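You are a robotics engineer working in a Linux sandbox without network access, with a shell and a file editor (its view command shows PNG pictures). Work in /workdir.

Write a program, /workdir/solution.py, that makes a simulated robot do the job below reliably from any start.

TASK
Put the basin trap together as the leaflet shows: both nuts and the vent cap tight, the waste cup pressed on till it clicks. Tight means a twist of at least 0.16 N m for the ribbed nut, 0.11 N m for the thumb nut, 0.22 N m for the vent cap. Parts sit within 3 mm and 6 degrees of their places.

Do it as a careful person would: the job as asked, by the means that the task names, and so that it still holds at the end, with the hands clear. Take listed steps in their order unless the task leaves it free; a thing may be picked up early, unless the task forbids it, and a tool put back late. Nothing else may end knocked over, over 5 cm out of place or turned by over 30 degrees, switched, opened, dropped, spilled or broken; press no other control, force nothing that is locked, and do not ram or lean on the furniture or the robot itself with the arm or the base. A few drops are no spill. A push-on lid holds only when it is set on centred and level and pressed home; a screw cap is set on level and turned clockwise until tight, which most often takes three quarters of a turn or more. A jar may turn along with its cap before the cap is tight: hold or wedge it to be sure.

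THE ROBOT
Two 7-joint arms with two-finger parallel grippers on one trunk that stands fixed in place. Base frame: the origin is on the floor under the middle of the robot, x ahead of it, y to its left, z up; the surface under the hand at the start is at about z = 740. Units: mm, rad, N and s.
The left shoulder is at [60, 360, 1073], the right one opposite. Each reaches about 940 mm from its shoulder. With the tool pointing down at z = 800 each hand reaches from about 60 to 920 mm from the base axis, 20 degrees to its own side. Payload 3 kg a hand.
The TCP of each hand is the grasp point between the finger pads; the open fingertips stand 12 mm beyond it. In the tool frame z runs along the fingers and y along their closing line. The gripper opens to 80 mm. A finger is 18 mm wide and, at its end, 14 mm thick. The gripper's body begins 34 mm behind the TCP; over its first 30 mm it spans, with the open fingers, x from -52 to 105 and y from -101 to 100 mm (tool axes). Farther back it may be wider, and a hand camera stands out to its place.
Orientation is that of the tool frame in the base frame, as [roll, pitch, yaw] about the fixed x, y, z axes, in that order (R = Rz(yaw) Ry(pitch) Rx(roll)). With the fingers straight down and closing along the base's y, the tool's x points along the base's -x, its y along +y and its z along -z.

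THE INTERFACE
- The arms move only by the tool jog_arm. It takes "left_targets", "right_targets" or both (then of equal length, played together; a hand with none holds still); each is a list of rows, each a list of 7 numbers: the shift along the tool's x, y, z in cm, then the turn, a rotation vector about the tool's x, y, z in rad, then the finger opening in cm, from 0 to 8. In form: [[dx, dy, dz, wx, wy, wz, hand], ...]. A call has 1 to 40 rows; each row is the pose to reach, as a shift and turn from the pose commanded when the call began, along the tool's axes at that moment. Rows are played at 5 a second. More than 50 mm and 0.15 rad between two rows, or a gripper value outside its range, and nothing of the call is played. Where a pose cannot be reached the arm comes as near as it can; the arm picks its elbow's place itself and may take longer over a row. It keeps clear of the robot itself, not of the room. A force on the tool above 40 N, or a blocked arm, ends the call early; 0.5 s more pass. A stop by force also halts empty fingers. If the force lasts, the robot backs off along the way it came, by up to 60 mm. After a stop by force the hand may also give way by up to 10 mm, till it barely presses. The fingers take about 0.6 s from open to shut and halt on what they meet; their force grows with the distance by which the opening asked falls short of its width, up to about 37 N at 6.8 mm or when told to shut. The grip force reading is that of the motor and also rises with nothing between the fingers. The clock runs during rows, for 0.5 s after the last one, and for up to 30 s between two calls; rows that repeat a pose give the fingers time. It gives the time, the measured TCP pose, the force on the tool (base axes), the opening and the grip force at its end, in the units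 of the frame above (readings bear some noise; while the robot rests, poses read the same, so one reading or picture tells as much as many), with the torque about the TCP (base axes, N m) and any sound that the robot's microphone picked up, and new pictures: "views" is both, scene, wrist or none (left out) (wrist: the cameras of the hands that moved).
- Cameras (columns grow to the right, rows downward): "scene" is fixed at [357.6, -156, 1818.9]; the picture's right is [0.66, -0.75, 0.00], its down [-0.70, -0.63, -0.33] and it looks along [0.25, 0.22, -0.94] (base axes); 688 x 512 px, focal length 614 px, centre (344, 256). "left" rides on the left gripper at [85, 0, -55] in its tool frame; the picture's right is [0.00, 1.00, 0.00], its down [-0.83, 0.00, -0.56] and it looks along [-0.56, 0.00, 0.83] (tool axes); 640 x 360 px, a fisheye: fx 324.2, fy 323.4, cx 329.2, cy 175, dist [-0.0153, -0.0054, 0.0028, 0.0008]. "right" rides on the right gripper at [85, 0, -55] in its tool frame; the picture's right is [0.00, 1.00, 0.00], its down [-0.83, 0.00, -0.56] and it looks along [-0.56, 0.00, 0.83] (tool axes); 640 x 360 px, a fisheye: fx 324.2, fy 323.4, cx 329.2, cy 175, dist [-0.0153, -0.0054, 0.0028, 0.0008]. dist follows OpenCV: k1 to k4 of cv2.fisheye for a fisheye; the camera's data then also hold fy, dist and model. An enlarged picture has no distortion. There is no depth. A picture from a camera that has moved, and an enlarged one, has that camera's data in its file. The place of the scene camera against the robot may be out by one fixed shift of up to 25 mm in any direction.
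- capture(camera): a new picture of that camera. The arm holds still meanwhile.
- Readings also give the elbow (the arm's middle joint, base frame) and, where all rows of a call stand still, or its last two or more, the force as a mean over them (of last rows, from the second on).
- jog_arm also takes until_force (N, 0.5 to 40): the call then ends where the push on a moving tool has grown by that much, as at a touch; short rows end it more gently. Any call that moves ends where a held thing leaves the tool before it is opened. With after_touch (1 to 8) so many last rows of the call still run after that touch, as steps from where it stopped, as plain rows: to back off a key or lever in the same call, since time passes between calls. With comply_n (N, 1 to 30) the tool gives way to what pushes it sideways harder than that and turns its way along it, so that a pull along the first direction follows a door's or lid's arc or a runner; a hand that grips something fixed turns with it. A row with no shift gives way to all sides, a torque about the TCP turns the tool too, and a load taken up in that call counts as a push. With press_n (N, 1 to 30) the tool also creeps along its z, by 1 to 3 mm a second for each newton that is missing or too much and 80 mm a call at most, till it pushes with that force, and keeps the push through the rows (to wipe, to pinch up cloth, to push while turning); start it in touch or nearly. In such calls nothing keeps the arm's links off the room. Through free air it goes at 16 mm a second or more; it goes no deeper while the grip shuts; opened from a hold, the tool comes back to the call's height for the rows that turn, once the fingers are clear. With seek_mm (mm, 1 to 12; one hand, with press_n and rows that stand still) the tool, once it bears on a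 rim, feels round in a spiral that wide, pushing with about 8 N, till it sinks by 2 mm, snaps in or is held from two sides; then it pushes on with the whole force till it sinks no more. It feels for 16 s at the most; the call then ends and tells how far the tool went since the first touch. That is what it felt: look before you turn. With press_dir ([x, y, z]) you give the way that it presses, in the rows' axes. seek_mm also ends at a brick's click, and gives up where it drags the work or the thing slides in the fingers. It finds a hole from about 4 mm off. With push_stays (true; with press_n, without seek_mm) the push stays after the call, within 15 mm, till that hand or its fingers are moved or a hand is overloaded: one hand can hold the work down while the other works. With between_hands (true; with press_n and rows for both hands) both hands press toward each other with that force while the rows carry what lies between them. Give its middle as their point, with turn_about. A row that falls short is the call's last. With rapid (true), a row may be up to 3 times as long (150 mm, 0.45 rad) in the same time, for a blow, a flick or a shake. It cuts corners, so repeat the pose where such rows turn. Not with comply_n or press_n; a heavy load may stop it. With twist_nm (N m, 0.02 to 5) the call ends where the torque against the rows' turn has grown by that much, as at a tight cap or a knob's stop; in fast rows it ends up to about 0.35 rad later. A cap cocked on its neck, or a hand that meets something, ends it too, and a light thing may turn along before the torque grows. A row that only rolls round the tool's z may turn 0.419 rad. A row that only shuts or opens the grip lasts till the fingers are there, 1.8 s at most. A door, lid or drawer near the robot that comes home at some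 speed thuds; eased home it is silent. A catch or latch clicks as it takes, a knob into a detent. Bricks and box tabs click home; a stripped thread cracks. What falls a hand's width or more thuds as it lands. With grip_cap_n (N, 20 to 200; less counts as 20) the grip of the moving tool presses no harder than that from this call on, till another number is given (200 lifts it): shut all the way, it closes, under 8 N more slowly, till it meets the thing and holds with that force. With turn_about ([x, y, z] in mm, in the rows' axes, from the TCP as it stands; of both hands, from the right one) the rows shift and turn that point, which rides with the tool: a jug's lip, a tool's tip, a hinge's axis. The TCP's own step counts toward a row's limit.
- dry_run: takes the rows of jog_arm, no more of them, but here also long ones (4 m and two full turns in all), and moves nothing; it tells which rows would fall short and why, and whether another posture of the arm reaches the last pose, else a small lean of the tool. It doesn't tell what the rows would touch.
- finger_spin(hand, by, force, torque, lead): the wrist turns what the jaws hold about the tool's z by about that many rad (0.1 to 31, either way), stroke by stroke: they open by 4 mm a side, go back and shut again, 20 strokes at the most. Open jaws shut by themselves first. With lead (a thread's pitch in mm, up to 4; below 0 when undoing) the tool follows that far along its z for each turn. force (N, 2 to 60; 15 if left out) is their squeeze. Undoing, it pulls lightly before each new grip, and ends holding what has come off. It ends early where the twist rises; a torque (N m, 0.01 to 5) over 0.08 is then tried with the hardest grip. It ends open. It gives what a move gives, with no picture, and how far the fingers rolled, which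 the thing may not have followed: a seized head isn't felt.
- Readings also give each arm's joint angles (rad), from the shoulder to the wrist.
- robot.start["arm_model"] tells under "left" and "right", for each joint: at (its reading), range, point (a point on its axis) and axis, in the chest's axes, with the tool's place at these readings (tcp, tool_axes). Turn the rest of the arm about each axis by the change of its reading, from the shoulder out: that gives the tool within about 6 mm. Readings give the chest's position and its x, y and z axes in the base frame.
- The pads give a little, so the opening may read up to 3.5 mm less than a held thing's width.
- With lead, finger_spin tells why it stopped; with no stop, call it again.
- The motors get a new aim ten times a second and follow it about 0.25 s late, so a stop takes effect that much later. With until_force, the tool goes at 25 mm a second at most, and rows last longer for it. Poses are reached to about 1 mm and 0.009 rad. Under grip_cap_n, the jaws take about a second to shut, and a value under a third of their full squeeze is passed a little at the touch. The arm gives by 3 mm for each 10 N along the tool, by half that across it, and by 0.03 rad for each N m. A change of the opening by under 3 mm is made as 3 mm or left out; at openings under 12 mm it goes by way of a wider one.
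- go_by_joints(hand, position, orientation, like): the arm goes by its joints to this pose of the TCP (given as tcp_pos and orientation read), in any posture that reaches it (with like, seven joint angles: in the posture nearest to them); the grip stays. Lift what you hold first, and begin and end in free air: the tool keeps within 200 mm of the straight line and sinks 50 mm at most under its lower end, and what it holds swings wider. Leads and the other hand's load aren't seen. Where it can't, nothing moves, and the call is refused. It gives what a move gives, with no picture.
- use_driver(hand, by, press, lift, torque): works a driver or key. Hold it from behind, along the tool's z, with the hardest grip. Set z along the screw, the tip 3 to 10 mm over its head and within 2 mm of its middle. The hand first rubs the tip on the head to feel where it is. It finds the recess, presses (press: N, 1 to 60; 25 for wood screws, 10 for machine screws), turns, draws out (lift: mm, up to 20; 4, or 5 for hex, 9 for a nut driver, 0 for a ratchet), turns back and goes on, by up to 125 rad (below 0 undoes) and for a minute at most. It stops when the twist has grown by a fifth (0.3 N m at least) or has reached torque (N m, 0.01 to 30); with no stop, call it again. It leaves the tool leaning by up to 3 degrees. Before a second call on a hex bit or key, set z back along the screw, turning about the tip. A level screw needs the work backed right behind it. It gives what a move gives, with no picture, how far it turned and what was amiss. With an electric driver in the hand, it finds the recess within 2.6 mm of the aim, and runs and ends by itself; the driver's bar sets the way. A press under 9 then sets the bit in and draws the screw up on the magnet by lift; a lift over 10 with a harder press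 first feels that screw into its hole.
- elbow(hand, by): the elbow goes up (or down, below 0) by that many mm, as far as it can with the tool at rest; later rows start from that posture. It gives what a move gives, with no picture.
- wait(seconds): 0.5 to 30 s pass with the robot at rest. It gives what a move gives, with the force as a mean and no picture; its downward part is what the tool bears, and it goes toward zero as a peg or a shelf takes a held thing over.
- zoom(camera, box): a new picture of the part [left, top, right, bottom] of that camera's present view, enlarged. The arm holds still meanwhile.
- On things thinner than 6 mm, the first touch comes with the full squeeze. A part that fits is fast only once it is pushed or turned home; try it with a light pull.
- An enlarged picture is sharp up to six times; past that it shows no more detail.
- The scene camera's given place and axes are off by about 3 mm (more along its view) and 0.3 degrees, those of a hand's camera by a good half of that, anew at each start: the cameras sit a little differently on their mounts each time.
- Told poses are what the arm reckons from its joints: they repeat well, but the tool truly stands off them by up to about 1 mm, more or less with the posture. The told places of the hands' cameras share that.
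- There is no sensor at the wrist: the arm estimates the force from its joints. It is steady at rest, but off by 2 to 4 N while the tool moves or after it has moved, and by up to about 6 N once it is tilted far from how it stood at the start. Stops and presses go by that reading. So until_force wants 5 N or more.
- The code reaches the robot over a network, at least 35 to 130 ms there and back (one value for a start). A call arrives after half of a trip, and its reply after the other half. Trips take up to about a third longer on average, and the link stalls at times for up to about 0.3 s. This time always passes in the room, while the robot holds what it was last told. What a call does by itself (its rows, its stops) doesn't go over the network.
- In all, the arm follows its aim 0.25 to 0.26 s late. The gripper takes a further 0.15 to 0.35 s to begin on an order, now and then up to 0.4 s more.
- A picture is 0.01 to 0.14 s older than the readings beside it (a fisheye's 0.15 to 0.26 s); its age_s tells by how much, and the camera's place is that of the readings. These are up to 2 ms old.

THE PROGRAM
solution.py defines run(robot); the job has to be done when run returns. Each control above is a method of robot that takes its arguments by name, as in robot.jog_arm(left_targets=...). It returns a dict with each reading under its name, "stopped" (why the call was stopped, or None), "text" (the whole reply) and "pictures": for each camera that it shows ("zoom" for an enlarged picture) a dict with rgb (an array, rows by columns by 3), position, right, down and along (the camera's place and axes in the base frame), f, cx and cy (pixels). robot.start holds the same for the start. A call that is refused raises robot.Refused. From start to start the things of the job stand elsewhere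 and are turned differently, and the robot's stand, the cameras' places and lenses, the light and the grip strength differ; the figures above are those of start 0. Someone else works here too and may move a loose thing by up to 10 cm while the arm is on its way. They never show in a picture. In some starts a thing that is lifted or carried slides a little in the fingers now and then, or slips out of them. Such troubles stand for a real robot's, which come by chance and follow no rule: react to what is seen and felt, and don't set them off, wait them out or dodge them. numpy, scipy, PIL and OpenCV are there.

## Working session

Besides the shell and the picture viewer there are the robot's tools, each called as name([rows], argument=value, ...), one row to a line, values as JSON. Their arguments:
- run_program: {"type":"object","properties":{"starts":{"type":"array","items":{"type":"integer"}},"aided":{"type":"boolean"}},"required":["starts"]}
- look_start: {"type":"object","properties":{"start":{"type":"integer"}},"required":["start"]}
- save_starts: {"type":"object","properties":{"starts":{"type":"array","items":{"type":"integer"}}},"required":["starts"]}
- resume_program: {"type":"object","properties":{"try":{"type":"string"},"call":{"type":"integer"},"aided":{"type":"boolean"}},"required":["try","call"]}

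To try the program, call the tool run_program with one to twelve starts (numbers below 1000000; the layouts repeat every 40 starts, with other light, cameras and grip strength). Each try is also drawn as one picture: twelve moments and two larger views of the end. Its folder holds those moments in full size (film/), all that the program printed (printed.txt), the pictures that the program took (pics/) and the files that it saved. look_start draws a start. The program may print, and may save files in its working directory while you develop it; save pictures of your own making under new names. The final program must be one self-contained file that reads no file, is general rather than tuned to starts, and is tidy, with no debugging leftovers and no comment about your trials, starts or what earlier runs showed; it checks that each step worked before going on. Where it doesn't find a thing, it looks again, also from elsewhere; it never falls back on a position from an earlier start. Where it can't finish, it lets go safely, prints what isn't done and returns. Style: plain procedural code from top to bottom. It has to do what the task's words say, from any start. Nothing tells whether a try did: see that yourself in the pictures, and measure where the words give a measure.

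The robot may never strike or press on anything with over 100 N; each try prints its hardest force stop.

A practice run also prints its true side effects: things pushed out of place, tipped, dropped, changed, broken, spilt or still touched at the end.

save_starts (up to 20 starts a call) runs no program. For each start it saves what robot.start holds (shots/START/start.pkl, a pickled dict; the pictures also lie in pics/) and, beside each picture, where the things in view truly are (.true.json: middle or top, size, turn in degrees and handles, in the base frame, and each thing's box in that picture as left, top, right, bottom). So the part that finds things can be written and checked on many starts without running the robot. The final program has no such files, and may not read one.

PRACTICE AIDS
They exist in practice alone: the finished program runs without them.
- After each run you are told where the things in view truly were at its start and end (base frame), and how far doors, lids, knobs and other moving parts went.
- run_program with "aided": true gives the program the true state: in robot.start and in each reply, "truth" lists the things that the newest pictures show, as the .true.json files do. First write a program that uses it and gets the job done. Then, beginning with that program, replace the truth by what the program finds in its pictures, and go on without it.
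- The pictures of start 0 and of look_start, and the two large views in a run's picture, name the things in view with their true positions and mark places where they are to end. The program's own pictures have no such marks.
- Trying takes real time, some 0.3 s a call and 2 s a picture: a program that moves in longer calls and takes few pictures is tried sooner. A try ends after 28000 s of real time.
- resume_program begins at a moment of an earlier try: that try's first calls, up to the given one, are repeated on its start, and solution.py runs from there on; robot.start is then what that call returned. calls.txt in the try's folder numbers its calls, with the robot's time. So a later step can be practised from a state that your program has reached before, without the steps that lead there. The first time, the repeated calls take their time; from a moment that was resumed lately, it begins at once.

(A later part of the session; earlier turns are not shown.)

```bash
cd /workdir; python3 dev/dig.py 058_start575 | cut -c1-220 | head -70
```

```text
##### /workdir/runs/058_start575
[2 t6] raise_elbow<park elbow r [ 349.9 -430.4 1122.6] w 80.0 F [-0.5  0.8 -0.7] {'by': 200} ['right hand out of reach, approached as far as the arm can: row 1']
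[27 t79] raise_elbow<travel elbow l [687.3 116.5 920.8] w 80.0 F [-2.2  1.4  0.6] {'by': 200} ['left hand out of reach, approached as far as the arm can: row 1']
[30 t86] raise_elbow<travel elbow l [687.6 116.4 920.3] w 80.0 F [ 0.9  2.2 -1.1] {'by': 200} ['left hand out of reach, approached as far as the arm can: row 1']
[44 t120] raise_elbow<park elbow r [ 350.7 -430.4 1123.4] w 80.0 F [-0.4 -0.8 -0.9] {'by': 200} ['right hand out of reach, approached as far as the arm can: row 1']
[53 t144] == bring seat
[55 t158] raise_elbow<travel elbow r [738.4 -74.1 794.1] w 46.0 F [-1.7 -1.5  0.2] {'by': 200} ['right hand out of reach, approached as far as the arm can: row 1']
[69 t190]   FIT 11 aim_at pipe [535.45 405.69 738.97] d(tool) [-3.2 -1.7  1. ] tilt [ 0.  -0.1] up 0 share 0.98 sup 95 col 0.95  true [536.0, 406.0, 782.0] tilt 0
[85 t220]   FIT 16 aim_at washer [757.77 215.62 756.86] d(tool) [-1.  -2.8  0.1] tilt [0.3 0. ] up 0 share 0.99 sup 70 col 0.85  true [758.0, 216.0, 761.0] tilt 0
[105 t253]   FIT 19 in_place washer [689.29 115.71 857.95] d(tool) [ 0.7 -0.3  7.1] tilt [0.3 0.3] up 0 share 0.44 sup -21 col 0.01  true [694.0, 117.0, 917.0] tilt 37
[105 t253]   FIT 20 in_place washer [688.33 117.77 859.49] d(tool) [ 3.  -0.3  5.5] tilt [-8.3 -0.1] up 9 share 0.55 sup -14 col 0.01  true [694.0, 117.0, 917.0] tilt 37
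[105 t253]   -> False
[105 t253] !! TROUBLE in mount the blue washer is not where it should be
[105 t253] == search washer
[108 t257]   FIT 21 examine washer [689.51 115.96 859.26] d(tool) [0.9 0.1 5.7] tilt [ 0.  -0.1] up 0 share 0.53 sup -1 col 0.02  true [694.0, 117.0, 917.0] tilt 37
[108 t257]   FIT 22 examine washer [691.55 110.37 856.18] d(tool) [-5.1 -0.3  8.8] tilt [18.2  3.9] up 19 share 0.82 sup 11 col 0.01  true [694.0, 117.0, 917.0] tilt 37
[108 t257]   FIT 23 examine washer [687.9  116.39 864.6 ] d(tool) [ 1.9 -1.2  8.4] tilt [ 0.  -0.1] up 0 share 0.47 sup -17 col 0.01  true [694.0, 117.0, 917.0] tilt 37
[108 t257]   FIT 24 examine washer [689.62 113.45 864.32] d(tool) [-1.5 -0.8  8.7] tilt [13.   5.7] up 14 share 0.61 sup -4 col 0.01  true [694.0, 117.0, 917.0] tilt 37
[108 t257]   FIT 25 examine washer [685.54 119.52 872.91] d(tool) [ 5.7 -2.1  8.1] tilt [ 0.  -0.1] up 0 share 0.46 sup -16 col 0.01  true [694.0, 117.0, 917.0] tilt 37
[108 t257]   FIT 26 examine washer [689.33 116.5  875.09] d(tool) [1.4 0.1 5.9] tilt [21.2 -4.8] up 22 share 0.59 sup -3 col 0.07  true [694.0, 117.0, 917.0] tilt 37
[108 t257]   FIT 27 examine washer [694.86 110.12 894.8 ] d(tool) [-6.7  2.6 -5.8] tilt [ 0.  -0.1] up 0 share 0.40 sup -34 col 0.58  true [694.0, 117.0, 917.0] tilt 37
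[108 t257]   FIT 28 examine washer [688.91 117.06 876.98] d(tool) [ 2.1 -0.  12. ] tilt [20.9  1.5] up 21 share 0.51 sup -10 col 0.01  true [694.0, 117.0, 917.0] tilt 37
[108 t257]   FIT 29 examine washer [694.92 109.85 895.19] d(tool) [-6.9  2.5  1.8] tilt [ 0.  -0.1] up 0 share 0.43 sup -30 col 0.61  true [694.0, 117.0, 917.0] tilt 37
[108 t257]   FIT 30 examine washer [695.9  108.41 896.72] d(tool) [-8.6  2.8  0.3] tilt [-3.9 24.3] up 25 share 0.65 sup -4 col 0.89  true [694.0, 117.0, 917.0] tilt 37
[108 t257]   FIT 31 examine washer [692.17 113.96 900.61] d(tool) [-2.   1.7  4.4] tilt [ 0.  -0.1] up 0 share 0.42 sup -35 col 0.45  true [694.0, 117.0, 917.0] tilt 37
[108 t257]   FIT 32 examine washer [694.51 107.71 905.27] d(tool) [-8.7  1.3 -0.3] tilt [ 4.7 25.5] up 27 share 0.50 sup -21 col 0.87  true [694.0, 117.0, 917.0] tilt 37
[108 t257]   FIT 33 examine washer [690.28 115.98 906.  ] d(tool) [0.6 0.8 7. ] tilt [ 0.  -0.1] up 0 share 0.35 sup -51 col 0.46  true [694.0, 117.0, 917.0] tilt 37
[108 t257]   FIT 34 examine washer [688.85 112.41 905.76] d(tool) [-2.1 -2.   7.2] tilt [ 9.8 25.2] up 28 share 0.41 sup -38 col 0.49  true [694.0, 117.0, 917.0] tilt 37
[108 t257]   FIT 35 examine washer [687.68 117.21 911.81] d(tool) [ 2.7 -1.1  9.2] tilt [ 0.  -0.1] up 0 share 0.32 sup -62 col 0.48  true [694.0, 117.0, 917.0] tilt 37
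[108 t257]   FIT 36 examine washer [688.09 117.58 913.65] d(tool) [ 2.9 -0.6  7.4] tilt [ 9.9 23.7] up 27 share 0.46 sup -40 col 0.55  true [694.0, 117.0, 917.0] tilt 37
[108 t257]   FIT 37 examine washer [687.55 117.45 918.09] d(tool) [ 3.  -1.1 10.9] tilt [ 0.  -0.1] up 0 share 0.31 sup -69 col 0.47  true [694.0, 117.0, 917.0] tilt 37
[108 t257]   FIT 38 examine washer [686.17 119.86 920.06] d(tool) [ 5.8 -1.4  8.9] tilt [ 4.1 23. ] up 24 share 0.44 sup -36 col 0.48  true [694.0, 117.0, 917.0] tilt 37
[108 t257]   FIT 39 examine washer [691.23 115.09 913.19] d(tool) [-0.3  0.5 -0.7] tilt [-0.1 34.1] up 37 share 0.98 sup 61 col 0.93  true [694.0, 117.0, 917.0] tilt 37
[108 t257]   FIT 40 examine washer [691.23 115.1  913.2 ] d(tool) [-0.9  0.5 -0.7] tilt [-0.1 34.1] up 37 share 0.98 sup 62 col 0.94  true [694.0, 117.0, 917.0] tilt 37
[108 t257]   FIT 41 examine washer [687.9  116.21 913.74] d(tool) [ 1.  -1.7 -1.2] tilt [15.8 30.2] up 37 share 0.43 sup -37 col 0.59  true [694.0, 117.0, 917.0] tilt 37
[108 t257]   FIT 42 examine washer [691.42 112.85 907.9 ] d(tool) [-3.6  0.9  4.6] tilt [ 34.2 -22.5] up 46 share 0.48 sup -31 col 0.62  true [694.0, 117.0, 917.0] tilt 37
[108 t257]   FIT 43 examine washer [691.97 112.61 906.76] d(tool) [-3.6  1.7  5.7] tilt [ 32.3 -24. ] up 45 share 0.51 sup -27 col 0.65  true [694.0, 117.0, 917.0] tilt 37
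[108 t257]   FIT 44 examine washer [694.2  114.44 903.31] d(tool) [-2.1  4.5  9.2] tilt [ 15.6 -26.6] up 32 share 0.42 sup -35 col 0.56  true [694.0, 117.0, 917.0] tilt 37
[108 t257]   FIT 45 examine washer [691.83 113.82 904.59] d(tool) [-1.2  1.7  7.9] tilt [-11.2  15.3] up 19 share 0.43 sup -36 col 0.72  true [694.0, 117.0, 917.0] tilt 37
[108 t257]   FIT 46 examine washer [690.95 114.3  908.4 ] d(tool) [-0.4  0.4  4.1] tilt [-9.5 33.7] up 38 share 0.56 sup -11 col 0.89  true [694.0, 117.0, 917.0] tilt 37
[108 t257] == bring washer
[145 t332]   FIT 51 in_place washer [689.18 116.39 859.08] d(tool) [ 1.4 -0.1  5.9] tilt [-0.1  0.1] up 0 share 0.39 sup -29 col 0.01  true [690.0, 115.0, 917.0] tilt 18
[145 t332]   FIT 52 in_place washer [688.43 118.   859.86] d(tool) [ 3.2 -0.1  5.1] tilt [-8.3 -0.1] up 8 share 0.51 sup -17 col 0.01  true [690.0, 115.0, 917.0] tilt 18
[145 t332]   -> False
[145 t332] !! TROUBLE in mount the blue washer is not where it should be
[145 t332] == search washer
[148 t335]   FIT 53 examine washer [689.67 114.21 857.7 ] d(tool) [-0.8 -0.5  7.3] tilt [ 0.2 -0. ] up 0 share 0.61 sup -1 col 0.03  true [690.0, 115.0, 917.0] tilt 18
[148 t335]   FIT 54 examine washer [692.25 110.69 857.47] d(tool) [-5.1  0.5  7.5] tilt [23.8 -3.5] up 25 share 0.74 sup 8 col 0.01  true [690.0, 115.0, 917.0] tilt 18
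[148 t335]   FIT 55 examine washer [688.04 116.27 864.36] d(tool) [ 1.7 -1.2  8.6] tilt [ 0.2 -0. ] up 0 share 0.42 sup -20 col 0.01  true [690.0, 115.0, 917.0] tilt 18
[148 t335]   FIT 56 examine washer [690.07 113.41 864.09] d(tool) [-1.7 -0.4  8.9] tilt [15.   3.9] up 15 share 0.57 sup -5 col 0.01  true [690.0, 115.0, 917.0] tilt 18
[148 t335]   FIT 57 examine washer [693.49 103.87 882.49] d(tool) [-11.8  -1.1  -1.5] tilt [ 0.2 -0. ] up 0 share 0.45 sup -27 col 0.40  true [690.0, 115.0, 917.0] tilt 18
[148 t335]   FIT 58 examine washer [694.37 105.64 890.54] d(tool) [-10.5   0.4  -9.6] tilt [26.8 -8.8] up 29 share 0.53 sup -14 col 0.50  true [690.0, 115.0, 917.0] tilt 18
[148 t335]   FIT 59 examine washer [694.82 104.13 889.09] d(tool) [-12.1   0.2  -0.1] tilt [ 0.2 -0. ] up 0 share 0.46 sup -22 col 0.51  true [690.0, 115.0, 917.0] tilt 18
[148 t335]   FIT 60 examine washer [689.34 108.44 900.87] d(tool) [ -5.9  -3.1 -11.9] tilt [ 0.6 18.1] up 18 share 0.63 sup 4 col 0.87  true [690.0, 115.0, 917.0] tilt 18
[148 t335]   FIT 61 examine washer [692.03 102.75 897.74] d(tool) [-12.2  -2.9  -0.8] tilt [ 0.2 -0. ] up 0 share 0.50 sup -17 col 0.61  true [690.0, 115.0, 917.0] tilt 18
[148 t335]   FIT 62 examine washer [691.24 102.26 898.95] d(tool) [-12.4  -3.8  -2. ] tilt [ 0.2 12.5] up 13 share 0.59 sup -1 col 0.54  true [690.0, 115.0, 917.0] tilt 18
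[148 t335]   FIT 63 examine washer [691.82 106.02 904.09] d(tool) [-9.2 -1.8  0.9] tilt [ 0.2 -0. ] up 0 share 0.51 sup -15 col 0.69  true [690.0, 115.0, 917.0] tilt 18
[148 t335]   FIT 64 examine washer [689.03 114.2  912.55] d(tool) [-0.5 -1.1 -7.6] tilt [ 6.7 15.4] up 17 share 0.97 sup 53 col 0.92  true [690.0, 115.0, 917.0] tilt 18
[148 t335]   FIT 65 examine washer [691.22 112.76 907.14] d(tool) [-2.8  0.3  5.9] tilt [ 0.2 -0. ] up 0 share 0.54 sup -10 col 0.92  true [690.0, 115.0, 917.0] tilt 18
[148 t335]   FIT 66 examine washer [689.01 114.2  912.55] d(tool) [-0.6 -1.1  0.4] tilt [ 6.7 15.5] up 17 share 0.97 sup 68 col 0.92  true [690.0, 115.0, 917.0] tilt 18
[148 t335]   FIT 67 examine washer [688.79 116.89 911.48] d(tool) [ 2.  -0.2  9.5] tilt [ 0.2 -0. ] up 0 share 0.42 sup -31 col 0.74  true [690.0, 115.0, 917.0] tilt 18
[148 t335]   FIT 68 examine washer [689.02 114.21 912.55] d(tool) [-0.6 -1.1  8.4] tilt [ 6.6 15.4] up 17 share 0.89 sup 66 col 0.92  true [690.0, 115.0, 917.0] tilt 18
[148 t335]   FIT 69 examine washer [689.21 118.98 919.19] d(tool) [3.7 1.  9.8] tilt [ 0.2 -0. ] up 0 share 0.47 sup -35 col 0.66  true [690.0, 115.0, 917.0] tilt 18
[148 t335]   FIT 70 examine washer [688.21 117.19 916.15] d(tool) [ 2.5 -0.6 12.9] tilt [ 2.3 18.3] up 19 share 0.64 sup 3 col 0.76  true [690.0, 115.0, 917.0] tilt 18
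[148 t335]   FIT 71 examine washer [689.01 114.2  912.55] d(tool) [-0.2 -1.9 -0. ] tilt [ 6.7 15.5] up 17 share 0.96 sup 66 col 0.92  true [690.0, 115.0, 917.0] tilt 18
[148 t335]   FIT 72 examine washer [689.01 114.19 912.54] d(tool) [-0.9 -1.9 -0. ] tilt [ 6.7 15.5] up 17 share 0.97 sup 68 col 0.92  true [690.0, 115.0, 917.0] tilt 18
[148 t335]   FIT 73 examine washer [689.02 114.2  912.54] d(tool) [-1.4 -1.4 -0. ] tilt [ 6.6 15.5] up 17 share 0.97 sup 66 col 0.92  true [690.0, 115.0, 917.0] tilt 18
[148 t335]   FIT 74 examine washer [690.69 113.29 907.98] d(tool) [-2.9  0.4  4.5] tilt [-1.4  2.1] up 3 share 0.60 sup -3 col 0.94  true [690.0, 115.0, 917.0] tilt 18
[148 t335]   FIT 75 examine washer [690.93 114.75 907.6 ] d(tool) [-1.2  1.7  4.9] tilt [ -2.7 -11.5] up 12 share 0.54 sup -15 col 0.78  true [690.0, 115.0, 917.0] tilt 18
[148 t335]   FIT 76 examine washer [691.66 112.09 905.62] d(tool) [-3.3  1.3  6.9] tilt [2.2 4.4] up 5 share 0.66 sup 12 col 0.91  true [690.0, 115.0, 917.0] tilt 18
```

```bash
cd /workdir && grep -v "examine" runs/058_start575/log.txt | sed -n '/== mount washer/,/== mount nut/p' | grep -v "raise_elbow" | cut -c1-190 | head -130
```

```text
[83 t213] == mount washer
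[85 t220]   FIT 16 aim_at washer [757.77 215.62 756.86] d(tool) [-1.  -2.8  0.1] tilt [0.3 0. ] up 0 share 0.99 sup 70 col 0.85  true [758.0, 216.0, 761.0] tilt 0
[86 t221] take<mount  l [752.6 231.7 783.8] w 15.6 F [-1.3 -1.3 -0.6]  
[87 t223] take<mount  l [752.6 231.7 770.6] w 15.6 F [-0.9  0.2 -0.4] {'until_force': 5} ['TOUCH']
[88 t224] take<mount  l [751.5 232.6 772.1] w 15.6 F [-1.  -0.3 -0.6]  
[89 t226] take<mount  l [751.5 232.5 772.2] w 5.2 F [-0.9 -0.4 -0.6]  
[90 t228] take<mount  l [752.4 231.9 796.9] w 5.2 F [-1.6  1.4 -2. ]  
[93 t233]   FIT 17 check_load washer [689.55 115.36 959.2 ] d(tool) [ 0.3 -0.4  0.3] tilt [0.1 0.1] up 6 share 0.98 sup 46 col 0.92  true [690.0, 116.0, 964.0] tilt 6
[94 t233]   FIT 18 set_on pipe [690.39 115.73 834.53] d(tool) [ 0.1  0.1 -0. ] tilt [0.3 6.3] up 0 share 0.95 sup 37 col 0.97  true [691.0, 116.0, 877.0] tilt 0
[95 t236] set_on<mount  l [703.5 121.5 942.4] w 5.2 F [-1.3 -0.3  0. ]  
[96 t237] set_on<mount  l [703.6 121.5 937.1] w 5.2 F [-2.  -0.4  0.1]  
[97 t238] set_on<mount  l [705.9 122.7 936.4] w 5.2 F [-1.7 -0.3 -0.2]  
[98 t239] set_on<mount  l [706.1 122.6 933.9] w 5.2 F [-1.9 -0.4  3.4] {'until_force': 6} 
[99 t240] set_on<mount  l [706.7 123.2 933.7] w 5.2 F [-1.4 -1.4  3.1]  
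[100 t243] loosen<let_go  l [707.  123.4 933.6] w 9.6 F [-1.1 -1.   3.1]  
[101 t245] loosen<let_go  l [706.8 122.8 933.5] w 9.6 F [-0.9  0.2  4.2]  
[102 t248] let_go<set_on  l [706.9 123.6 933.1] w 17.6 F [-0.4  0.4 -1. ]  
[103 t250] let_go<set_on  l [706.5 123.5 968.4] w 17.6 F [-1.7  1.2  0. ]  
[103 t250] == in_place washer
[105 t253]   FIT 19 in_place washer [689.29 115.71 857.95] d(tool) [ 0.7 -0.3  7.1] tilt [0.3 0.3] up 0 share 0.44 sup -21 col 0.01  true [694.0, 117.0, 917.0] tilt 37
[105 t253]   FIT 20 in_place washer [688.33 117.77 859.49] d(tool) [ 3.  -0.3  5.5] tilt [-8.3 -0.1] up 9 share 0.55 sup -14 col 0.01  true [694.0, 117.0, 917.0] tilt 37
[105 t253]   -> False
[105 t253] !! TROUBLE in mount the blue washer is not where it should be
[105 t253] == mount washer
[105 t253] == search washer
[108 t257]   -> (array([691.23, 115.1 , 913.2 ]), array([0.55, 0.24, 0.8 ]))
[108 t257] == bring washer
[110 t275]   FIT 47 aim_at washer [690.96 115.29 913.37] d(tool) [ 0.3 -0.2 -0.2] tilt [ 0.2 34.2] up 37 share 0.98 sup 61 col 0.92  true [694.0, 117.0, 917.0] tilt 37
[111 t277] take<bring  l [678.2 109.4 950.3] w 20.0 F [-1.  -1.  -0.1]  
[112 t278] take<bring  l [678.4 109.3 933.4] w 20.0 F [-1.5  0.5  1.9] {'until_force': 5} 
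[113 t280] take<bring  l [678.1 109.4 937.2] w 20.0 F [-1.4  0.2 -1.1]  
[114 t281] take<bring  l [678.3 109.8 937.1] w 7.2 F [-1.3  0.2 -1.1]  
[115 t283] take<bring  l [678.2 109.3 962.4] w 7.2 F [-1.4  1.2 -0.9] {'until_force': 15} 
[118 t290] put_down<bring  l [522.8 133.8 757.8] w 5.2 F [-1.2  0.4 -0.4] {'until_force': 6} ['TOUCH']
[119 t292] loosen<let_go  l [522.9 133.8 757.8] w 8.4 F [-1.5  0.6 -0.6]  
[120 t294] loosen<let_go  l [523.1 133.2 753.2] w 8.4 F [-1.9  1.5  3.7] {'until_force': 6} 
[121 t295] let_go<put_down  l [522.  133.6 757.2] w 18.4 F [-1.  -0.5 -1.4]  
[122 t297] let_go<put_down  l [522.8 134.5 782. ] w 18.4 F [-0.9  1.1 -1.5]  
[122 t297]   -> True
[125 t301]   FIT 48 aim_at washer [538.9  139.29 739.18] d(tool) [-0.6 -0.5  0.8] tilt [ 0. -0.] up 0 share 0.99 sup 75 col 0.97  true [539.0, 140.0, 744.0] tilt 0
[126 t302] take<mount  l [555.7 146.  767. ] w 15.2 F [-0.4  1.   1. ]  
[127 t304] take<mount  l [555.6 146.3 753.2] w 15.2 F [-1.4  1.5  0.8] {'until_force': 5} ['TOUCH']
[128 t305] take<mount  l [555.7 145.8 754.7] w 15.2 F [-1.5  1.7  0.3]  
[129 t308] take<mount  l [554.9 146.1 755. ] w 5.2 F [-1.3  1.5  0. ]  
[130 t309] take<mount  l [555.3 146.3 779.8] w 5.2 F [-0.6  1.2  0.1]  
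[133 t314]   FIT 49 check_load washer [688.54 114.15 959.51] d(tool) [-0.5 -1.2  0.3] tilt [-0.1  0.3] up 6 share 0.97 sup 42 col 0.92  true [689.0, 114.0, 964.0] tilt 6
[134 t314]   FIT 50 set_on pipe [689.3  115.03 834.69] d(tool) [-0.1 -1.1 -0.3] tilt [-0.2  6.3] up 0 share 0.94 sup 36 col 0.98  true [690.0, 115.0, 877.0] tilt 0
[135 t317] set_on<mount  l [701.9 120.2 942.3] w 5.2 F [-0.7  1.5 -1.6]  
[136 t318] set_on<mount  l [702.2 120.6 937.2] w 5.2 F [-1.   0.9 -1.1]  
[137 t319] set_on<mount  l [704.1 121.8 937.1] w 5.2 F [-1.5  1.6 -0.4]  
[138 t320] set_on<mount  l [705.5 122.3 933.9] w 5.2 F [-1.9  1.6  1.3] {'until_force': 6} 
[139 t321] set_on<mount  l [705.9 122.8 933.6] w 5.2 F [-1.8  1.2  1. ]  
[140 t323] loosen<let_go  l [705.9 122.8 933.7] w 8.4 F [-2.1  1.9 -0.5]  
[141 t325] loosen<let_go  l [706.7 122.2 933.7] w 8.4 F [-2.1  2.   2.2]  
[142 t327] let_go<set_on  l [705.7 122.6 932.7] w 18.4 F [-1.8  1.9 -0.8]  
[143 t329] let_go<set_on  l [705.8 123.6 969.1] w 18.4 F [-1.6  1.2 -1.2]  
[143 t329] == in_place washer
[145 t332]   FIT 51 in_place washer [689.18 116.39 859.08] d(tool) [ 1.4 -0.1  5.9] tilt [-0.1  0.1] up 0 share 0.39 sup -29 col 0.01  true [690.0, 115.0, 917.0] tilt 18
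[145 t332]   FIT 52 in_place washer [688.43 118.   859.86] d(tool) [ 3.2 -0.1  5.1] tilt [-8.3 -0.1] up 8 share 0.51 sup -17 col 0.01  true [690.0, 115.0, 917.0] tilt 18
[145 t332]   -> False
[145 t332] !! TROUBLE in mount the blue washer is not where it should be
[145 t332] == mount washer
[145 t332] == search washer
[148 t335]   -> (array([689.01, 114.2 , 912.55]), array([0.2 , 0.21, 0.96]))
[150 t351] press_down<settle_ring  l [690.3 115.4 947.8] w 55.2 F [-1.4  0.  -0.8]  
[151 t353] press_down<settle_ring  l [690.5 115.4 939. ] w 34.0 F [-0.4  0.8  0.5] {'until_force': 6} ['TOUCH']
[152 t354] press_down<settle_ring  l [690.  115.8 947.1] w 33.6 F [-0.3  0.9  0.1]  
[155 t360] press_down<settle_ring  l [690.6 116.  947.7] w 33.6 F [-2.3  0.6 -0.3]  
[156 t362] press_down<settle_ring  l [691.2 115.1 938.8] w 34.0 F [-1.6  0.   0.6] {'until_force': 6} ['TOUCH']
[157 t363] press_down<settle_ring  l [689.4 116.6 947.2] w 33.6 F [-2.4 -1.2 -0.5]  
[157 t363] == in_place washer
[160 t367]   FIT 79 in_place washer [689.29 115.93 857.77] d(tool) [ 0.9 -0.2  7.2] tilt [0.1 0. ] up 0 share 0.49 sup -17 col 0.01  true [690.0, 116.0, 916.0] tilt 18
[160 t367]   FIT 80 in_place washer [688.43 117.76 859.35] d(tool) [ 2.9 -0.2  5.7] tilt [-7.4  0.2] up 8 share 0.54 sup -13 col 0.01  true [690.0, 116.0, 916.0] tilt 18
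[160 t367]   -> False
[160 t367] == search washer
[163 t371]   -> (array([689.05, 114.61, 911.84]), array([0.24, 0.19, 0.95]))
[165 t384]   FIT 107 aim_at washer [689.23 114.51 912.03] d(tool) [-0.2  0.1 -0.2] tilt [-0.2 17.4] up 18 share 0.98 sup 66 col 0.93  true [690.0, 116.0, 916.0] tilt 18
[166 t386] take<mount  l [675.9 103.5 945.5] w 20.0 F [-0.4  1.1  0.8]  
[167 t387] take<mount  l [676.2 103.8 927.4] w 20.0 F [-1.7  1.8  0.8] {'until_force': 5} 
[168 t388] take<mount  l [676.3 104.1 932.6] w 20.0 F [-1.4  1.8  0.2]  
[169 t390] take<mount  l [676.1 104.2 933. ] w 0.0 F [-1.7  1.1  2.1]  
[170 t392] take<mount  l [676.2 104.3 932.3] w 20.0 F [-1.2  1.5  0.3]  
[171 t393] take<mount  l [676.3 104.1 957.3] w 20.0 F [-1.2  0.8  0.9]  
[171 t393] !! TROUBLE in mount the blue washer is not where it should be
[171 t393] == mount washer
[171 t393] == search washer
[174 t396]   -> (array([690.33, 115.02, 864.12]), array([0., 0., 1.]))
[176 t412] press_down<settle_ring  l [690.4 115.6 948. ] w 55.6 F [-0.6  1.3 -0.3]  
[177 t418] press_down<settle_ring  l [690.8 115.  886.6] w 34.4 F [-0.7  1.3  0.6] {'until_force': 6} ['TOUCH']
[178 t420] press_down<settle_ring  l [689.6 116.2 947.9] w 34.4 F [0.9 1.  0.1]  
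[180 t425] press_down<settle_ring  l [690.  115.3 947.7] w 34.4 F [-0.7  1.  -0.8]  
[181 t431] press_down<settle_ring  l [690.6 115.6 887.1] w 34.4 F [-0.1  0.3 -0.6] {'until_force': 6} ['TOUCH']
[182 t433] press_down<settle_ring  l [690.3 115.4 947.2] w 34.4 F [ 0.   1.9 -1.1]  
[182 t433] == in_place washer
[184 t435]   FIT 134 in_place washer [690.   114.91 864.27] d(tool) [-0.3  0.1  0.7] tilt [ 0.1 -0. ] up 0 share 0.90 sup 36 col 0.84  true [690.0, 115.0, 869.0] tilt 0
[184 t435]   FIT 135 in_place washer [690.04 114.92 864.21] d(tool) [-0.3  0.1  0.8] tilt [ 0.  -0.4] up 0 share 0.89 sup 35 col 0.86  true [690.0, 115.0, 869.0] tilt 0
[184 t435]   -> True
[184 t435] == mount nut
```

```bash
cd /workdir && cat dev/mk.sh; dev/mk.sh final && wc -l solution.py && grep -n -i -E "open\(|pickle|truth|_log|imwrite|start [0-9]|layout|trial|TODO|debug" solution.py; python3 -m pyflakes solution.py 2>&1 | head; python3 -c "import ast;ast.parse(open('solution.py').read())" && cp solution.py data/final_v8.py && md5sum solution.py; grep -n "print(" solution.py
```

```text
#!/bin/bash
# dev build: src + logging (+ extra file given as argument); 'final' = src only
cd /workdir
if [ "$1" = final ]; then cat src/*.py > solution.py; else cat src/*.py $1 dev/log.py > solution.py; fi
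python3 -m py_compile solution.py && python3 dev/lint.py
unused: []
longest line 124
1951 solution.py
python3.13: No module named pyflakes
f1dc25d9abd2ae6ca3be60a75a2a0278  solution.py
1934:            print(f'Trouble: {trouble}.')
1951:    print('Not mounted: ' + ', '.join(left) if left else 'The trap is put together.')
```

run_program(starts=[20,21,22,23,24,25,26,27,28,29], aided=false)

```text
start 20: the program ran to its end; ended at 1055 s after 330 calls; force stops 0; side effects: none; picture: runs/059_start20/film.png
truly, at the start (base frame, mm): inlet pipe middle [602.0, 58.0, 782.0], turned 36.0 degrees; blue washer middle [787.0, 181.0, 761.0], turned -93.0 degrees; red ring middle [799.0, 421.0, 759.0], turned -93.0 degrees; valve seat middle [588.0, -212.0, 752.0], turned 21.0 degrees; valve float middle [544.0, -392.0, 756.0], turned -34.0 degrees; black gasket middle [791.0, 259.0, 760.0], turned -93.0 degrees; strainer middle [795.0, 344.0, 762.0], turned -93.0 degrees; drain cover middle [741.0, -308.0, 751.0], turned 49.0 degrees; ribbed nut middle [531.0, 38.0, 753.0], turned -19.0 degrees; vent cap middle [582.0, -81.0, 761.0], turned -71.0 degrees; waste cup middle [613.0, 279.0, 774.0], turned -29.0 degrees; thumb nut middle [720.0, -227.0, 746.0], turned 153.0 degrees; ribbed board middle [793.0, 299.0, 748.0], turned -93.0 degrees
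truly, at the end (base frame, mm): inlet pipe middle [740.0, 14.0, 877.0], turned -129.0 degrees; blue washer middle [740.0, 15.0, 869.0], turned -152.0 degrees; red ring middle [740.0, -75.0, 870.0], turned -158.0 degrees; valve seat middle [740.0, -75.0, 883.0], turned 29.0 degrees; black gasket middle [740.0, 16.0, 943.0], turned -109.0 degrees; strainer middle [741.0, 14.0, 951.0], turned -119.0 degrees; drain cover middle [739.0, 14.0, 969.0], turned 74.0 degrees; ribbed nut middle [740.0, 15.0, 864.0], turned -2.0 degrees; vent cap middle [740.0, -75.0, 893.0], turned -77.0 degrees; waste cup middle [740.0, 14.0, 934.0], turned -48.0 degrees; thumb nut middle [740.0, 14.0, 963.0], turned 169.0 degrees
The trap is put together.

start 21: the program ran to its end; ended at 1076 s after 349 calls; force stops 0; side effects: none; picture: runs/059_start21/film.png
truly, at the start (base frame, mm): inlet pipe middle [535.0, -134.0, 782.0], turned -79.0 degrees; blue washer middle [762.0, 33.0, 761.0], turned -86.0 degrees; red ring middle [747.0, 272.0, 759.0], turned -86.0 degrees; valve seat middle [697.0, -255.0, 752.0], turned -53.0 degrees; valve float middle [586.0, -307.0, 756.0], turned -43.0 degrees; black gasket middle [757.0, 110.0, 760.0], turned -86.0 degrees; strainer middle [752.0, 195.0, 762.0], turned -86.0 degrees; drain cover middle [438.0, -452.0, 751.0], turned -141.0 degrees; ribbed nut middle [523.0, 298.0, 753.0], turned -14.0 degrees; vent cap middle [514.0, -229.0, 761.0], turned -41.0 degrees; waste cup middle [579.0, 44.0, 774.0], turned 169.0 degrees; thumb nut middle [437.0, -173.0, 746.0], turned -166.0 degrees
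truly, at the end (base frame, mm): inlet pipe middle [640.0, -84.0, 877.0], turned -95.0 degrees; red ring middle [640.0, -175.0, 870.0], turned -77.0 degrees; black gasket middle [639.0, -84.0, 943.0], turned 178.0 degrees; strainer middle [639.0, -84.0, 951.0], turned -111.0 degrees; drain cover middle [639.0, -84.0, 969.0], turned -101.0 degrees; ribbed nut middle [640.0, -85.0, 864.0], turned -49.0 degrees; vent cap middle [640.0, -175.0, 893.0], turned -22.0 degrees; waste cup middle [640.0, -84.0, 934.0], turned 163.0 degrees; thumb nut middle [640.0, -84.0, 963.0], turned -176.0 degrees
Trouble: the black gasket is not where it should be.
The trap is put together.

start 22: the program ran to its end; ended at 1086 s after 345 calls; force stops 0; side effects: none; picture: runs/059_start22/film.png
truly, at the start (base frame, mm): inlet pipe middle [593.0, 44.0, 782.0], turned 128.0 degrees; blue washer middle [879.0, 157.0, 761.0], turned -63.0 degrees; red ring middle [771.0, 371.0, 759.0], turned -63.0 degrees; valve seat middle [645.0, 157.0, 752.0], turned 150.0 degrees; valve float middle [463.0, -74.0, 756.0], turned 45.0 degrees; black gasket middle [844.0, 227.0, 760.0], turned -63.0 degrees; strainer middle [805.0, 303.0, 762.0], turned -63.0 degrees; drain cover middle [565.0, -83.0, 751.0], turned -60.0 degrees; ribbed nut middle [517.0, 368.0, 753.0], turned 62.0 degrees; vent cap middle [615.0, -437.0, 761.0], turned 100.0 degrees; waste cup middle [641.0, 292.0, 774.0], turned 136.0 degrees; thumb nut middle [516.0, -238.0, 746.0], turned 7.0 degrees
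truly, at the end (base frame, mm): inlet pipe middle [689.0, 15.0, 877.0], turned -148.0 degrees; blue washer middle [689.0, 15.0, 869.0], turned -69.0 degrees; red ring middle [691.0, -75.0, 870.0], turned -56.0 degrees; valve seat middle [690.0, -76.0, 883.0], turned 135.0 degrees; valve float middle [690.0, -76.0, 891.0], turned 33.0 degrees; black gasket middle [690.0, 15.0, 943.0], turned 166.0 degrees; strainer middle [689.0, 15.0, 951.0], turned -88.0 degrees; drain cover middle [689.0, 15.0, 969.0], turned -18.0 degrees; ribbed nut middle [690.0, 15.0, 864.0], turned 36.0 degrees; vent cap middle [690.0, -75.0, 893.0], turned 129.0 degrees; waste cup middle [689.0, 15.0, 934.0], turned 116.0 degrees; thumb nut middle [689.0, 15.0, 963.0], turned 21.0 degrees
Trouble: the thumb nut is not where it should be.
The trap is put together.

start 23: the program ran to its end; ended at 1109 s after 354 calls; force stops 0; side effects: none; picture: runs/059_start23/film.png
truly, at the start (base frame, mm): inlet pipe middle [576.0, -58.0, 782.0], turned -3.0 degrees; blue washer middle [833.0, 71.0, 761.0], turned -78.0 degrees; red ring middle [784.0, 306.0, 759.0], turned -78.0 degrees; valve seat middle [609.0, -537.0, 752.0], turned -6.0 degrees; valve float middle [471.0, -264.0, 756.0], turned 127.0 degrees; black gasket middle [817.0, 147.0, 760.0], turned -78.0 degrees; strainer middle [799.0, 231.0, 762.0], turned -78.0 degrees; drain cover middle [500.0, -190.0, 751.0], turned 172.0 degrees; ribbed nut middle [624.0, 256.0, 753.0], turned -104.0 degrees; vent cap middle [577.0, -211.0, 761.0], turned -170.0 degrees; waste cup middle [638.0, 154.0, 774.0], turned 60.0 degrees; thumb nut middle [671.0, 64.0, 746.0], turned -77.0 degrees; ribbed board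 middle [809.0, 187.0, 748.0], turned -78.0 degrees; leaflet middle [887.0, -193.0, 873.0], turned -94.0 degrees
truly, at the end (base frame, mm): inlet pipe middle [690.0, -35.0, 877.0], turned 57.0 degrees; red ring middle [691.0, -124.0, 870.0], turned -95.0 degrees; black gasket middle [690.0, -34.0, 943.0], turned -127.0 degrees; strainer middle [690.0, -35.0, 952.0], turned -98.0 degrees; drain cover middle [690.0, -36.0, 969.0], turned 178.0 degrees; ribbed nut middle [690.0, -35.0, 864.0], turned -120.0 degrees; vent cap middle [690.0, -125.0, 893.0], turned -140.0 degrees; waste cup middle [690.0, -35.0, 934.0], turned 50.0 degrees; thumb nut middle [690.0, -35.0, 963.0], turned -78.0 degrees
Trouble: the thumb nut slipped out of the fingers.
The trap is put together.

start 24: the program ran to its end; ended at 890 s after 345 calls; force stops 0; side effects: none; picture: runs/059_start24/film.png
truly, at the start (base frame, mm): inlet pipe middle [536.0, 319.0, 782.0], turned -24.0 degrees; blue washer middle [705.0, 294.0, 761.0], turned -98.0 degrees; red ring middle [737.0, 531.0, 759.0], turned -98.0 degrees; valve seat middle [510.0, 13.0, 752.0], turned -85.0 degrees; valve float middle [464.0, -67.0, 756.0], turned -133.0 degrees; black gasket middle [715.0, 371.0, 760.0], turned -98.0 degrees; strainer middle [726.0, 455.0, 762.0], turned -98.0 degrees; drain cover middle [511.0, -274.0, 751.0], turned 72.0 degrees; ribbed nut middle [447.0, 24.0, 753.0], turned -103.0 degrees; vent cap middle [717.0, -319.0, 761.0], turned -55.0 degrees; waste cup middle [503.0, 180.0, 774.0], turned -109.0 degrees; thumb nut middle [596.0, -219.0, 746.0], turned 36.0 degrees; leaflet middle [866.0, -38.0, 873.0], turned -99.0 degrees
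truly, at the end (base frame, mm): inlet pipe middle [640.0, 115.0, 877.0], turned -86.0 degrees; blue washer middle [640.0, 115.0, 869.0], turned -131.0 degrees; red ring middle [641.0, 25.0, 870.0], turned -144.0 degrees; valve seat middle [640.0, 26.0, 883.0], turned -125.0 degrees; valve float middle [640.0, 26.0, 891.0], turned -114.0 degrees; black gasket middle [647.0, 113.0, 946.0], turned -115.0 degrees; strainer middle [726.0, 455.0, 762.0], turned -98.0 degrees; drain cover middle [511.0, -274.0, 751.0], turned 72.0 degrees; ribbed nut middle [640.0, 115.0, 864.0], turned -120.0 degrees; vent cap middle [640.0, 25.0, 894.0], turned -24.0 degrees; waste cup middle [640.0, 115.0, 934.0], turned -112.0 degrees; thumb nut middle [596.0, -219.0, 746.0], turned 36.0 degrees
Trouble: the blue washer is not where it should be.
Trouble: the black gasket is not where it should be.
Trouble: the black gasket is not where it should be.
Trouble: the black gasket is not where it should be.
Trouble: the black gasket is not where it should be.
Trouble: the black gasket is not where it should be.
Trouble: the black gasket is not where it should be.
Trouble: the black gasket is not where it should be.
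Trouble: the black gasket is not where it should be.
Not mounted: black gasket, strainer, thumb nut, drain cover

start 25: the program ran to its end; ended at 1038 s after 334 calls; force stops 0; side effects: none; picture: runs/059_start25/film.png
truly, at the start (base frame, mm): inlet pipe middle [532.0, 75.0, 782.0], turned 80.0 degrees; blue washer middle [675.0, 241.0, 761.0], turned -98.0 degrees; red ring middle [707.0, 479.0, 759.0], turned -98.0 degrees; valve seat middle [606.0, -178.0, 752.0], turned 42.0 degrees; valve float middle [585.0, 57.0, 756.0], turned 9.0 degrees; black gasket middle [685.0, 318.0, 760.0], turned -98.0 degrees; strainer middle [697.0, 402.0, 762.0], turned -98.0 degrees; drain cover middle [521.0, 141.0, 751.0], turned 93.0 degrees; ribbed nut middle [584.0, 217.0, 753.0], turned -177.0 degrees; vent cap middle [685.0, -154.0, 761.0], turned 117.0 degrees; waste cup middle [589.0, 512.0, 774.0], turned -97.0 degrees; thumb nut middle [632.0, -75.0, 746.0], turned 81.0 degrees; ribbed board middle [691.0, 358.0, 748.0], turned -98.0 degrees
truly, at the end (base frame, mm): inlet pipe middle [691.0, 115.0, 877.0], turned -42.0 degrees; blue washer middle [690.0, 115.0, 869.0], turned -107.0 degrees; red ring middle [690.0, 26.0, 870.0], turned -128.0 degrees; valve seat middle [690.0, 26.0, 883.0], turned 56.0 degrees; valve float middle [690.0, 26.0, 891.0], turned -41.0 degrees; black gasket middle [691.0, 115.0, 943.0], turned -110.0 degrees; strainer middle [691.0, 115.0, 952.0], turned -123.0 degrees; drain cover middle [691.0, 116.0, 969.0], turned 96.0 degrees; ribbed nut middle [690.0, 115.0, 864.0], turned 172.0 degrees; vent cap middle [690.0, 25.0, 893.0], turned 128.0 degrees; waste cup middle [691.0, 115.0, 934.0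], turned -133.0 degrees; thumb nut middle [691.0, 115.0, 963.0], turned 109.0 degrees
The trap is put together.

start 26: the program ran to its end; ended at 1049 s after 337 calls; force stops 0; side effects: none; picture: runs/059_start26/film.png
truly, at the start (base frame, mm): inlet pipe middle [467.0, 90.0, 782.0], turned 91.0 degrees; blue washer middle [608.0, 80.0, 761.0], turned -90.0 degrees; red ring middle [609.0, 320.0, 759.0], turned -90.0 degrees; valve seat middle [690.0, -87.0, 752.0], turned 27.0 degrees; valve float middle [451.0, -4.0, 756.0], turned -12.0 degrees; black gasket middle [609.0, 158.0, 760.0], turned -90.0 degrees; strainer middle [609.0, 243.0, 762.0], turned -90.0 degrees; drain cover middle [682.0, -355.0, 751.0], turned -1.0 degrees; ribbed nut middle [450.0, 348.0, 753.0], turned 171.0 degrees; vent cap middle [420.0, -364.0, 761.0], turned 104.0 degrees; waste cup middle [715.0, 176.0, 774.0], turned -99.0 degrees; thumb nut middle [520.0, -237.0, 746.0], turned -59.0 degrees; ribbed board middle [609.0, 198.0, 748.0], turned -90.0 degrees; leaflet middle [900.0, -194.0, 873.0], turned -102.0 degrees
truly, at the end (base frame, mm): inlet pipe middle [590.0, -34.0, 877.0], turned 54.0 degrees; blue washer middle [590.0, -35.0, 869.0], turned -95.0 degrees; red ring middle [590.0, -125.0, 870.0], turned -129.0 degrees; valve seat middle [590.0, -124.0, 883.0], turned -82.0 degrees; valve float middle [590.0, -124.0, 891.0], turned -30.0 degrees; black gasket middle [591.0, -35.0, 943.0], turned -111.0 degrees; strainer middle [591.0, -34.0, 951.0], turned -115.0 degrees; drain cover middle [590.0, -34.0, 969.0], turned 30.0 degrees; ribbed nut middle [590.0, -35.0, 864.0], turned 137.0 degrees; vent cap middle [590.0,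 -125.0, 893.0], turned 126.0 degrees; waste cup middle [590.0, -34.0, 934.0], turned -120.0 degrees; thumb nut middle [590.0, -34.0, 963.0], turned -59.0 degrees
The trap is put together.

start 27: the program ran to its end; ended at 1009 s after 316 calls; force stops 0; side effects: none; picture: runs/059_start27/film.png
truly, at the start (base frame, mm): inlet pipe middle [811.0, 193.0, 782.0], turned -23.0 degrees; blue washer middle [646.0, 166.0, 761.0], turned -92.0 degrees; red ring middle [654.0, 405.0, 759.0], turned -92.0 degrees; valve seat middle [582.0, -204.0, 752.0], turned -51.0 degrees; valve float middle [640.0, -451.0, 756.0], turned 126.0 degrees; black gasket middle [649.0, 244.0, 760.0], turned -92.0 degrees; strainer middle [652.0, 328.0, 762.0], turned -92.0 degrees; drain cover middle [515.0, -334.0, 751.0], turned 156.0 degrees; ribbed nut middle [550.0, 108.0, 753.0], turned 130.0 degrees; vent cap middle [744.0, -352.0, 761.0], turned -79.0 degrees; waste cup middle [550.0, 218.0, 774.0], turned 164.0 degrees; thumb nut middle [686.0, -251.0, 746.0], turned -171.0 degrees; ribbed board middle [650.0, 284.0, 748.0], turned -92.0 degrees
truly, at the end (base frame, mm): inlet pipe middle [640.0, 15.0, 877.0], turned -26.0 degrees; blue washer middle [640.0, 15.0, 869.0], turned -125.0 degrees; red ring middle [640.0, -75.0, 870.0], turned -137.0 degrees; valve seat middle [641.0, -75.0, 883.0], turned -64.0 degrees; valve float middle [641.0, -75.0, 891.0], turned 160.0 degrees; black gasket middle [639.0, 15.0, 943.0], turned -111.0 degrees; strainer middle [639.0, 15.0, 951.0], turned -121.0 degrees; drain cover middle [640.0, 14.0, 969.0], turned -175.0 degrees; ribbed nut middle [640.0, 15.0, 864.0], turned 126.0 degrees; vent cap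 middle [640.0, -75.0, 893.0], turned -57.0 degrees; waste cup middle [640.0, 15.0, 934.0], turned 150.0 degrees; thumb nut middle [640.0, 15.0, 963.0], turned 175.0 degrees
The trap is put together.

start 28: the program ran to its end; ended at 1074 s after 349 calls; force stops 0; side effects: none; picture: runs/059_start28/film.png
truly, at the start (base frame, mm): inlet pipe middle [480.0, 120.0, 782.0], turned 115.0 degrees; blue washer middle [649.0, 295.0, 761.0], turned -80.0 degrees; red ring middle [607.0, 531.0, 759.0], turned -80.0 degrees; valve seat middle [724.0, -193.0, 752.0], turned 55.0 degrees; valve float middle [428.0, -346.0, 756.0], turned -159.0 degrees; black gasket middle [635.0, 372.0, 760.0], turned -80.0 degrees; strainer middle [621.0, 456.0, 762.0], turned -80.0 degrees; drain cover middle [521.0, -240.0, 751.0], turned -166.0 degrees; ribbed nut middle [789.0, 572.0, 753.0], turned -134.0 degrees; vent cap middle [511.0, 25.0, 761.0], turned -27.0 degrees; waste cup middle [758.0, 267.0, 774.0], turned 175.0 degrees; thumb nut middle [581.0, -87.0, 746.0], turned -134.0 degrees; ribbed board middle [629.0, 411.0, 748.0], turned -80.0 degrees; leaflet middle [946.0, -49.0, 873.0], turned -101.0 degrees
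truly, at the end (base frame, mm): inlet pipe middle [640.0, 115.0, 877.0], turned 147.0 degrees; blue washer middle [640.0, 115.0, 869.0], turned -100.0 degrees; red ring middle [641.0, 25.0, 870.0], turned -132.0 degrees; valve seat middle [640.0, 25.0, 883.0], turned 74.0 degrees; black gasket middle [641.0, 115.0, 943.0], turned -107.0 degrees; strainer middle [640.0, 115.0, 952.0], turned -111.0 degrees; drain cover middle [640.0, 114.0, 969.0], turned -141.0 degrees; ribbed nut middle [640.0, 115.0, 864.0], turned -173.0 degrees; vent cap middle [640.0, 25.0, 893.0], turned -67.0 degrees; waste cup middle [640.0, 115.0, 934.0], turned 161.0 degrees; thumb nut middle [640.0, 115.0, 963.0], turned -95.0 degrees
Trouble: the red ring is not where it should be.
The trap is put together.

start 29: the program ran to its end; ended at 1322 s after 429 calls; force stops 0; side effects: none; picture: runs/059_start29/film.png
truly, at the start (base frame, mm): inlet pipe middle [698.0, -137.0, 782.0], turned 13.0 degrees; blue washer middle [686.0, 82.0, 761.0], turned -87.0 degrees; red ring middle [673.0, 321.0, 759.0], turned -87.0 degrees; valve seat middle [498.0, -302.0, 752.0], turned -95.0 degrees; valve float middle [423.0, -295.0, 756.0], turned 55.0 degrees; black gasket middle [682.0, 159.0, 760.0], turned -87.0 degrees; strainer middle [677.0, 244.0, 762.0], turned -87.0 degrees; drain cover middle [677.0, -218.0, 751.0], turned 76.0 degrees; ribbed nut middle [496.0, 310.0, 753.0], turned 1.0 degrees; vent cap middle [638.0, -435.0, 761.0], turned -60.0 degrees; waste cup middle [593.0, 405.0, 774.0], turned 106.0 degrees; thumb nut middle [575.0, -246.0, 746.0], turned 14.0 degrees; ribbed board middle [680.0, 199.0, 748.0], turned -87.0 degrees; leaflet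 middle [892.0, -69.0, 873.0], turned -103.0 degrees
truly, at the end (base frame, mm): inlet pipe middle [590.0, -34.0, 877.0], turned -4.0 degrees; red ring middle [590.0, -125.0, 870.0], turned -129.0 degrees; black gasket middle [590.0, -35.0, 943.0], turned -109.0 degrees; strainer middle [589.0, -34.0, 951.0], turned -113.0 degrees; drain cover middle [590.0, -34.0, 969.0], turned 17.0 degrees; ribbed nut middle [590.0, -35.0, 864.0], turned -29.0 degrees; vent cap middle [590.0, -125.0, 893.0], turned -31.0 degrees; waste cup middle [590.0, -34.0, 934.0], turned -169.0 degrees; thumb nut middle [590.0, -34.0, 963.0], turned -67.0 degrees
Trouble: the blue washer is not where it should be.
Trouble: the blue washer is not where it should be.
Trouble: the waste cup slipped out of the fingers.
The trap is put together.
```

```bash
cd /workdir; cat runs/059_start24/calls.txt | sed -n '225,345p' | awk '{printf "%s %s %s | ", $1,$2,$4} END {print ""}'; ls runs/059_start24/pics | grep png | tail -40 | tr '\n' ' '
```

```text
225 548.4 jog_arm | 226 550.0 jog_arm | 227 551.5 jog_arm | 228 556.4 jog_arm | 229 556.5 zoom | 230 556.9 zoom | 231 559.3 jog_arm | 232 561.8 jog_arm | 233 579.2 finger_spin | 234 581.4 jog_arm | 235 583.0 jog_arm | 236 586.2 jog_arm | 237 587.8 jog_arm | 238 590.1 jog_arm | 239 592.1 jog_arm | 240 669.9 finger_spin | 241 671.3 jog_arm | 242 672.7 jog_arm | 243 673.7 jog_arm | 244 676.3 jog_arm | 245 676.4 zoom | 246 678.2 jog_arm | 247 684.4 jog_arm | 248 689.7 jog_arm | 249 689.8 zoom | 250 692.0 jog_arm | 251 695.0 jog_arm | 252 696.6 jog_arm | 253 698.0 jog_arm | 254 701.7 jog_arm | 255 701.8 zoom | 256 702.5 zoom | 257 704.8 jog_arm | 258 707.0 jog_arm | 259 709.4 jog_arm | 260 711.0 jog_arm | 261 711.9 jog_arm | 262 714.0 jog_arm | 263 715.6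 jog_arm | 264 721.2 jog_arm | 265 723.0 jog_arm | 266 723.9 jog_arm | 267 725.7 jog_arm | 268 725.8 zoom | 269 731.9 jog_arm | 270 732.0 zoom | 271 733.8 jog_arm | 272 735.7 jog_arm | 273 736.9 jog_arm | 274 738.5 jog_arm | 275 739.9 jog_arm | 276 744.7 jog_arm | 277 744.8 zoom | 278 745.5 zoom | 279 747.9 jog_arm | 280 750.1 jog_arm | 281 752.1 jog_arm | 282 752.9 jog_arm | 283 754.5 jog_arm | 284 755.6 jog_arm | 285 757.8 jog_arm | 286 757.9 zoom | 287 760.0 jog_arm | 288 761.8 jog_arm | 289 762.0 zoom | 290 770.3 jog_arm | 291 770.4 zoom | 292 772.1 jog_arm | 293 773.2 jog_arm | 294 774.7 jog_arm | 295 776.1 jog_arm | 296 778.8 jog_arm | 297 779.0 zoom | 298 787.6 jog_arm | 299 787.7 zoom | 300 789.4 jog_arm | 301 790.5 jog_arm | 302 792.0 jog_arm | 303 793.4 jog_arm | 304 796.3 jog_arm | 305 796.4 zoom | 306 805.4 jog_arm | 307 805.5 zoom | 308 807.2 jog_arm | 309 808.4 jog_arm | 310 809.8 jog_arm | 311 811.2 jog_arm | 312 814.1 jog_arm | 313 814.2 zoom | 314 823.9 jog_arm | 315 824.0 zoom | 316 825.7 jog_arm | 317 826.7 jog_arm | 318 828.3 jog_arm | 319 829.8 jog_arm | 320 832.7 jog_arm | 321 832.8 zoom | 322 842.7 jog_arm | 323 842.8 zoom | 324 844.5 jog_arm | 325 845.6 jog_arm | 326 847.0 jog_arm | 327 848.4 jog_arm | 328 851.4 jog_arm | 329 851.5 zoom | 330 859.7 jog_arm | 331 859.8 zoom | 332 861.3 jog_arm | 333 862.4 jog_arm | 334 863.8 jog_arm | 335 865.2 jog_arm | 336 868.1 jog_arm | 337 868.3 zoom | 338 877.8 jog_arm | 339 877.9 zoom | 340 879.7 jog_arm | 341 880.8 jog_arm | 342 882.2 jog_arm | 343 883.6 jog_arm | 344 884.5 jog_arm | 345 889.8 jog_arm | 
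178_zoom.png 197_zoom.png 200_zoom.png 209_zoom.png 210_zoom.png 222_zoom.png 224_zoom.png 231_zoom.png 232_zoom.png 240_zoom.png 242_zoom.png 249_zoom.png 250_zoom.png 258_zoom.png 262_zoom.png 269_zoom.png 270_zoom.png 287_zoom.png 291_zoom.png 297_zoom.png 298_zoom.png 311_zoom.png 313_zoom.png 321_zoom.png 322_zoom.png 330_zoom.png 333_zoom.png 335_zoom.png 341_zoom.png 344_zoom.png 350_zoom.png 352_zoom.png 358_zoom.png 360_zoom.png 367_zoom.png 369_zoom.png 375_zoom.png 377_zoom.png 383_zoom.png 386_zoom.png 
```

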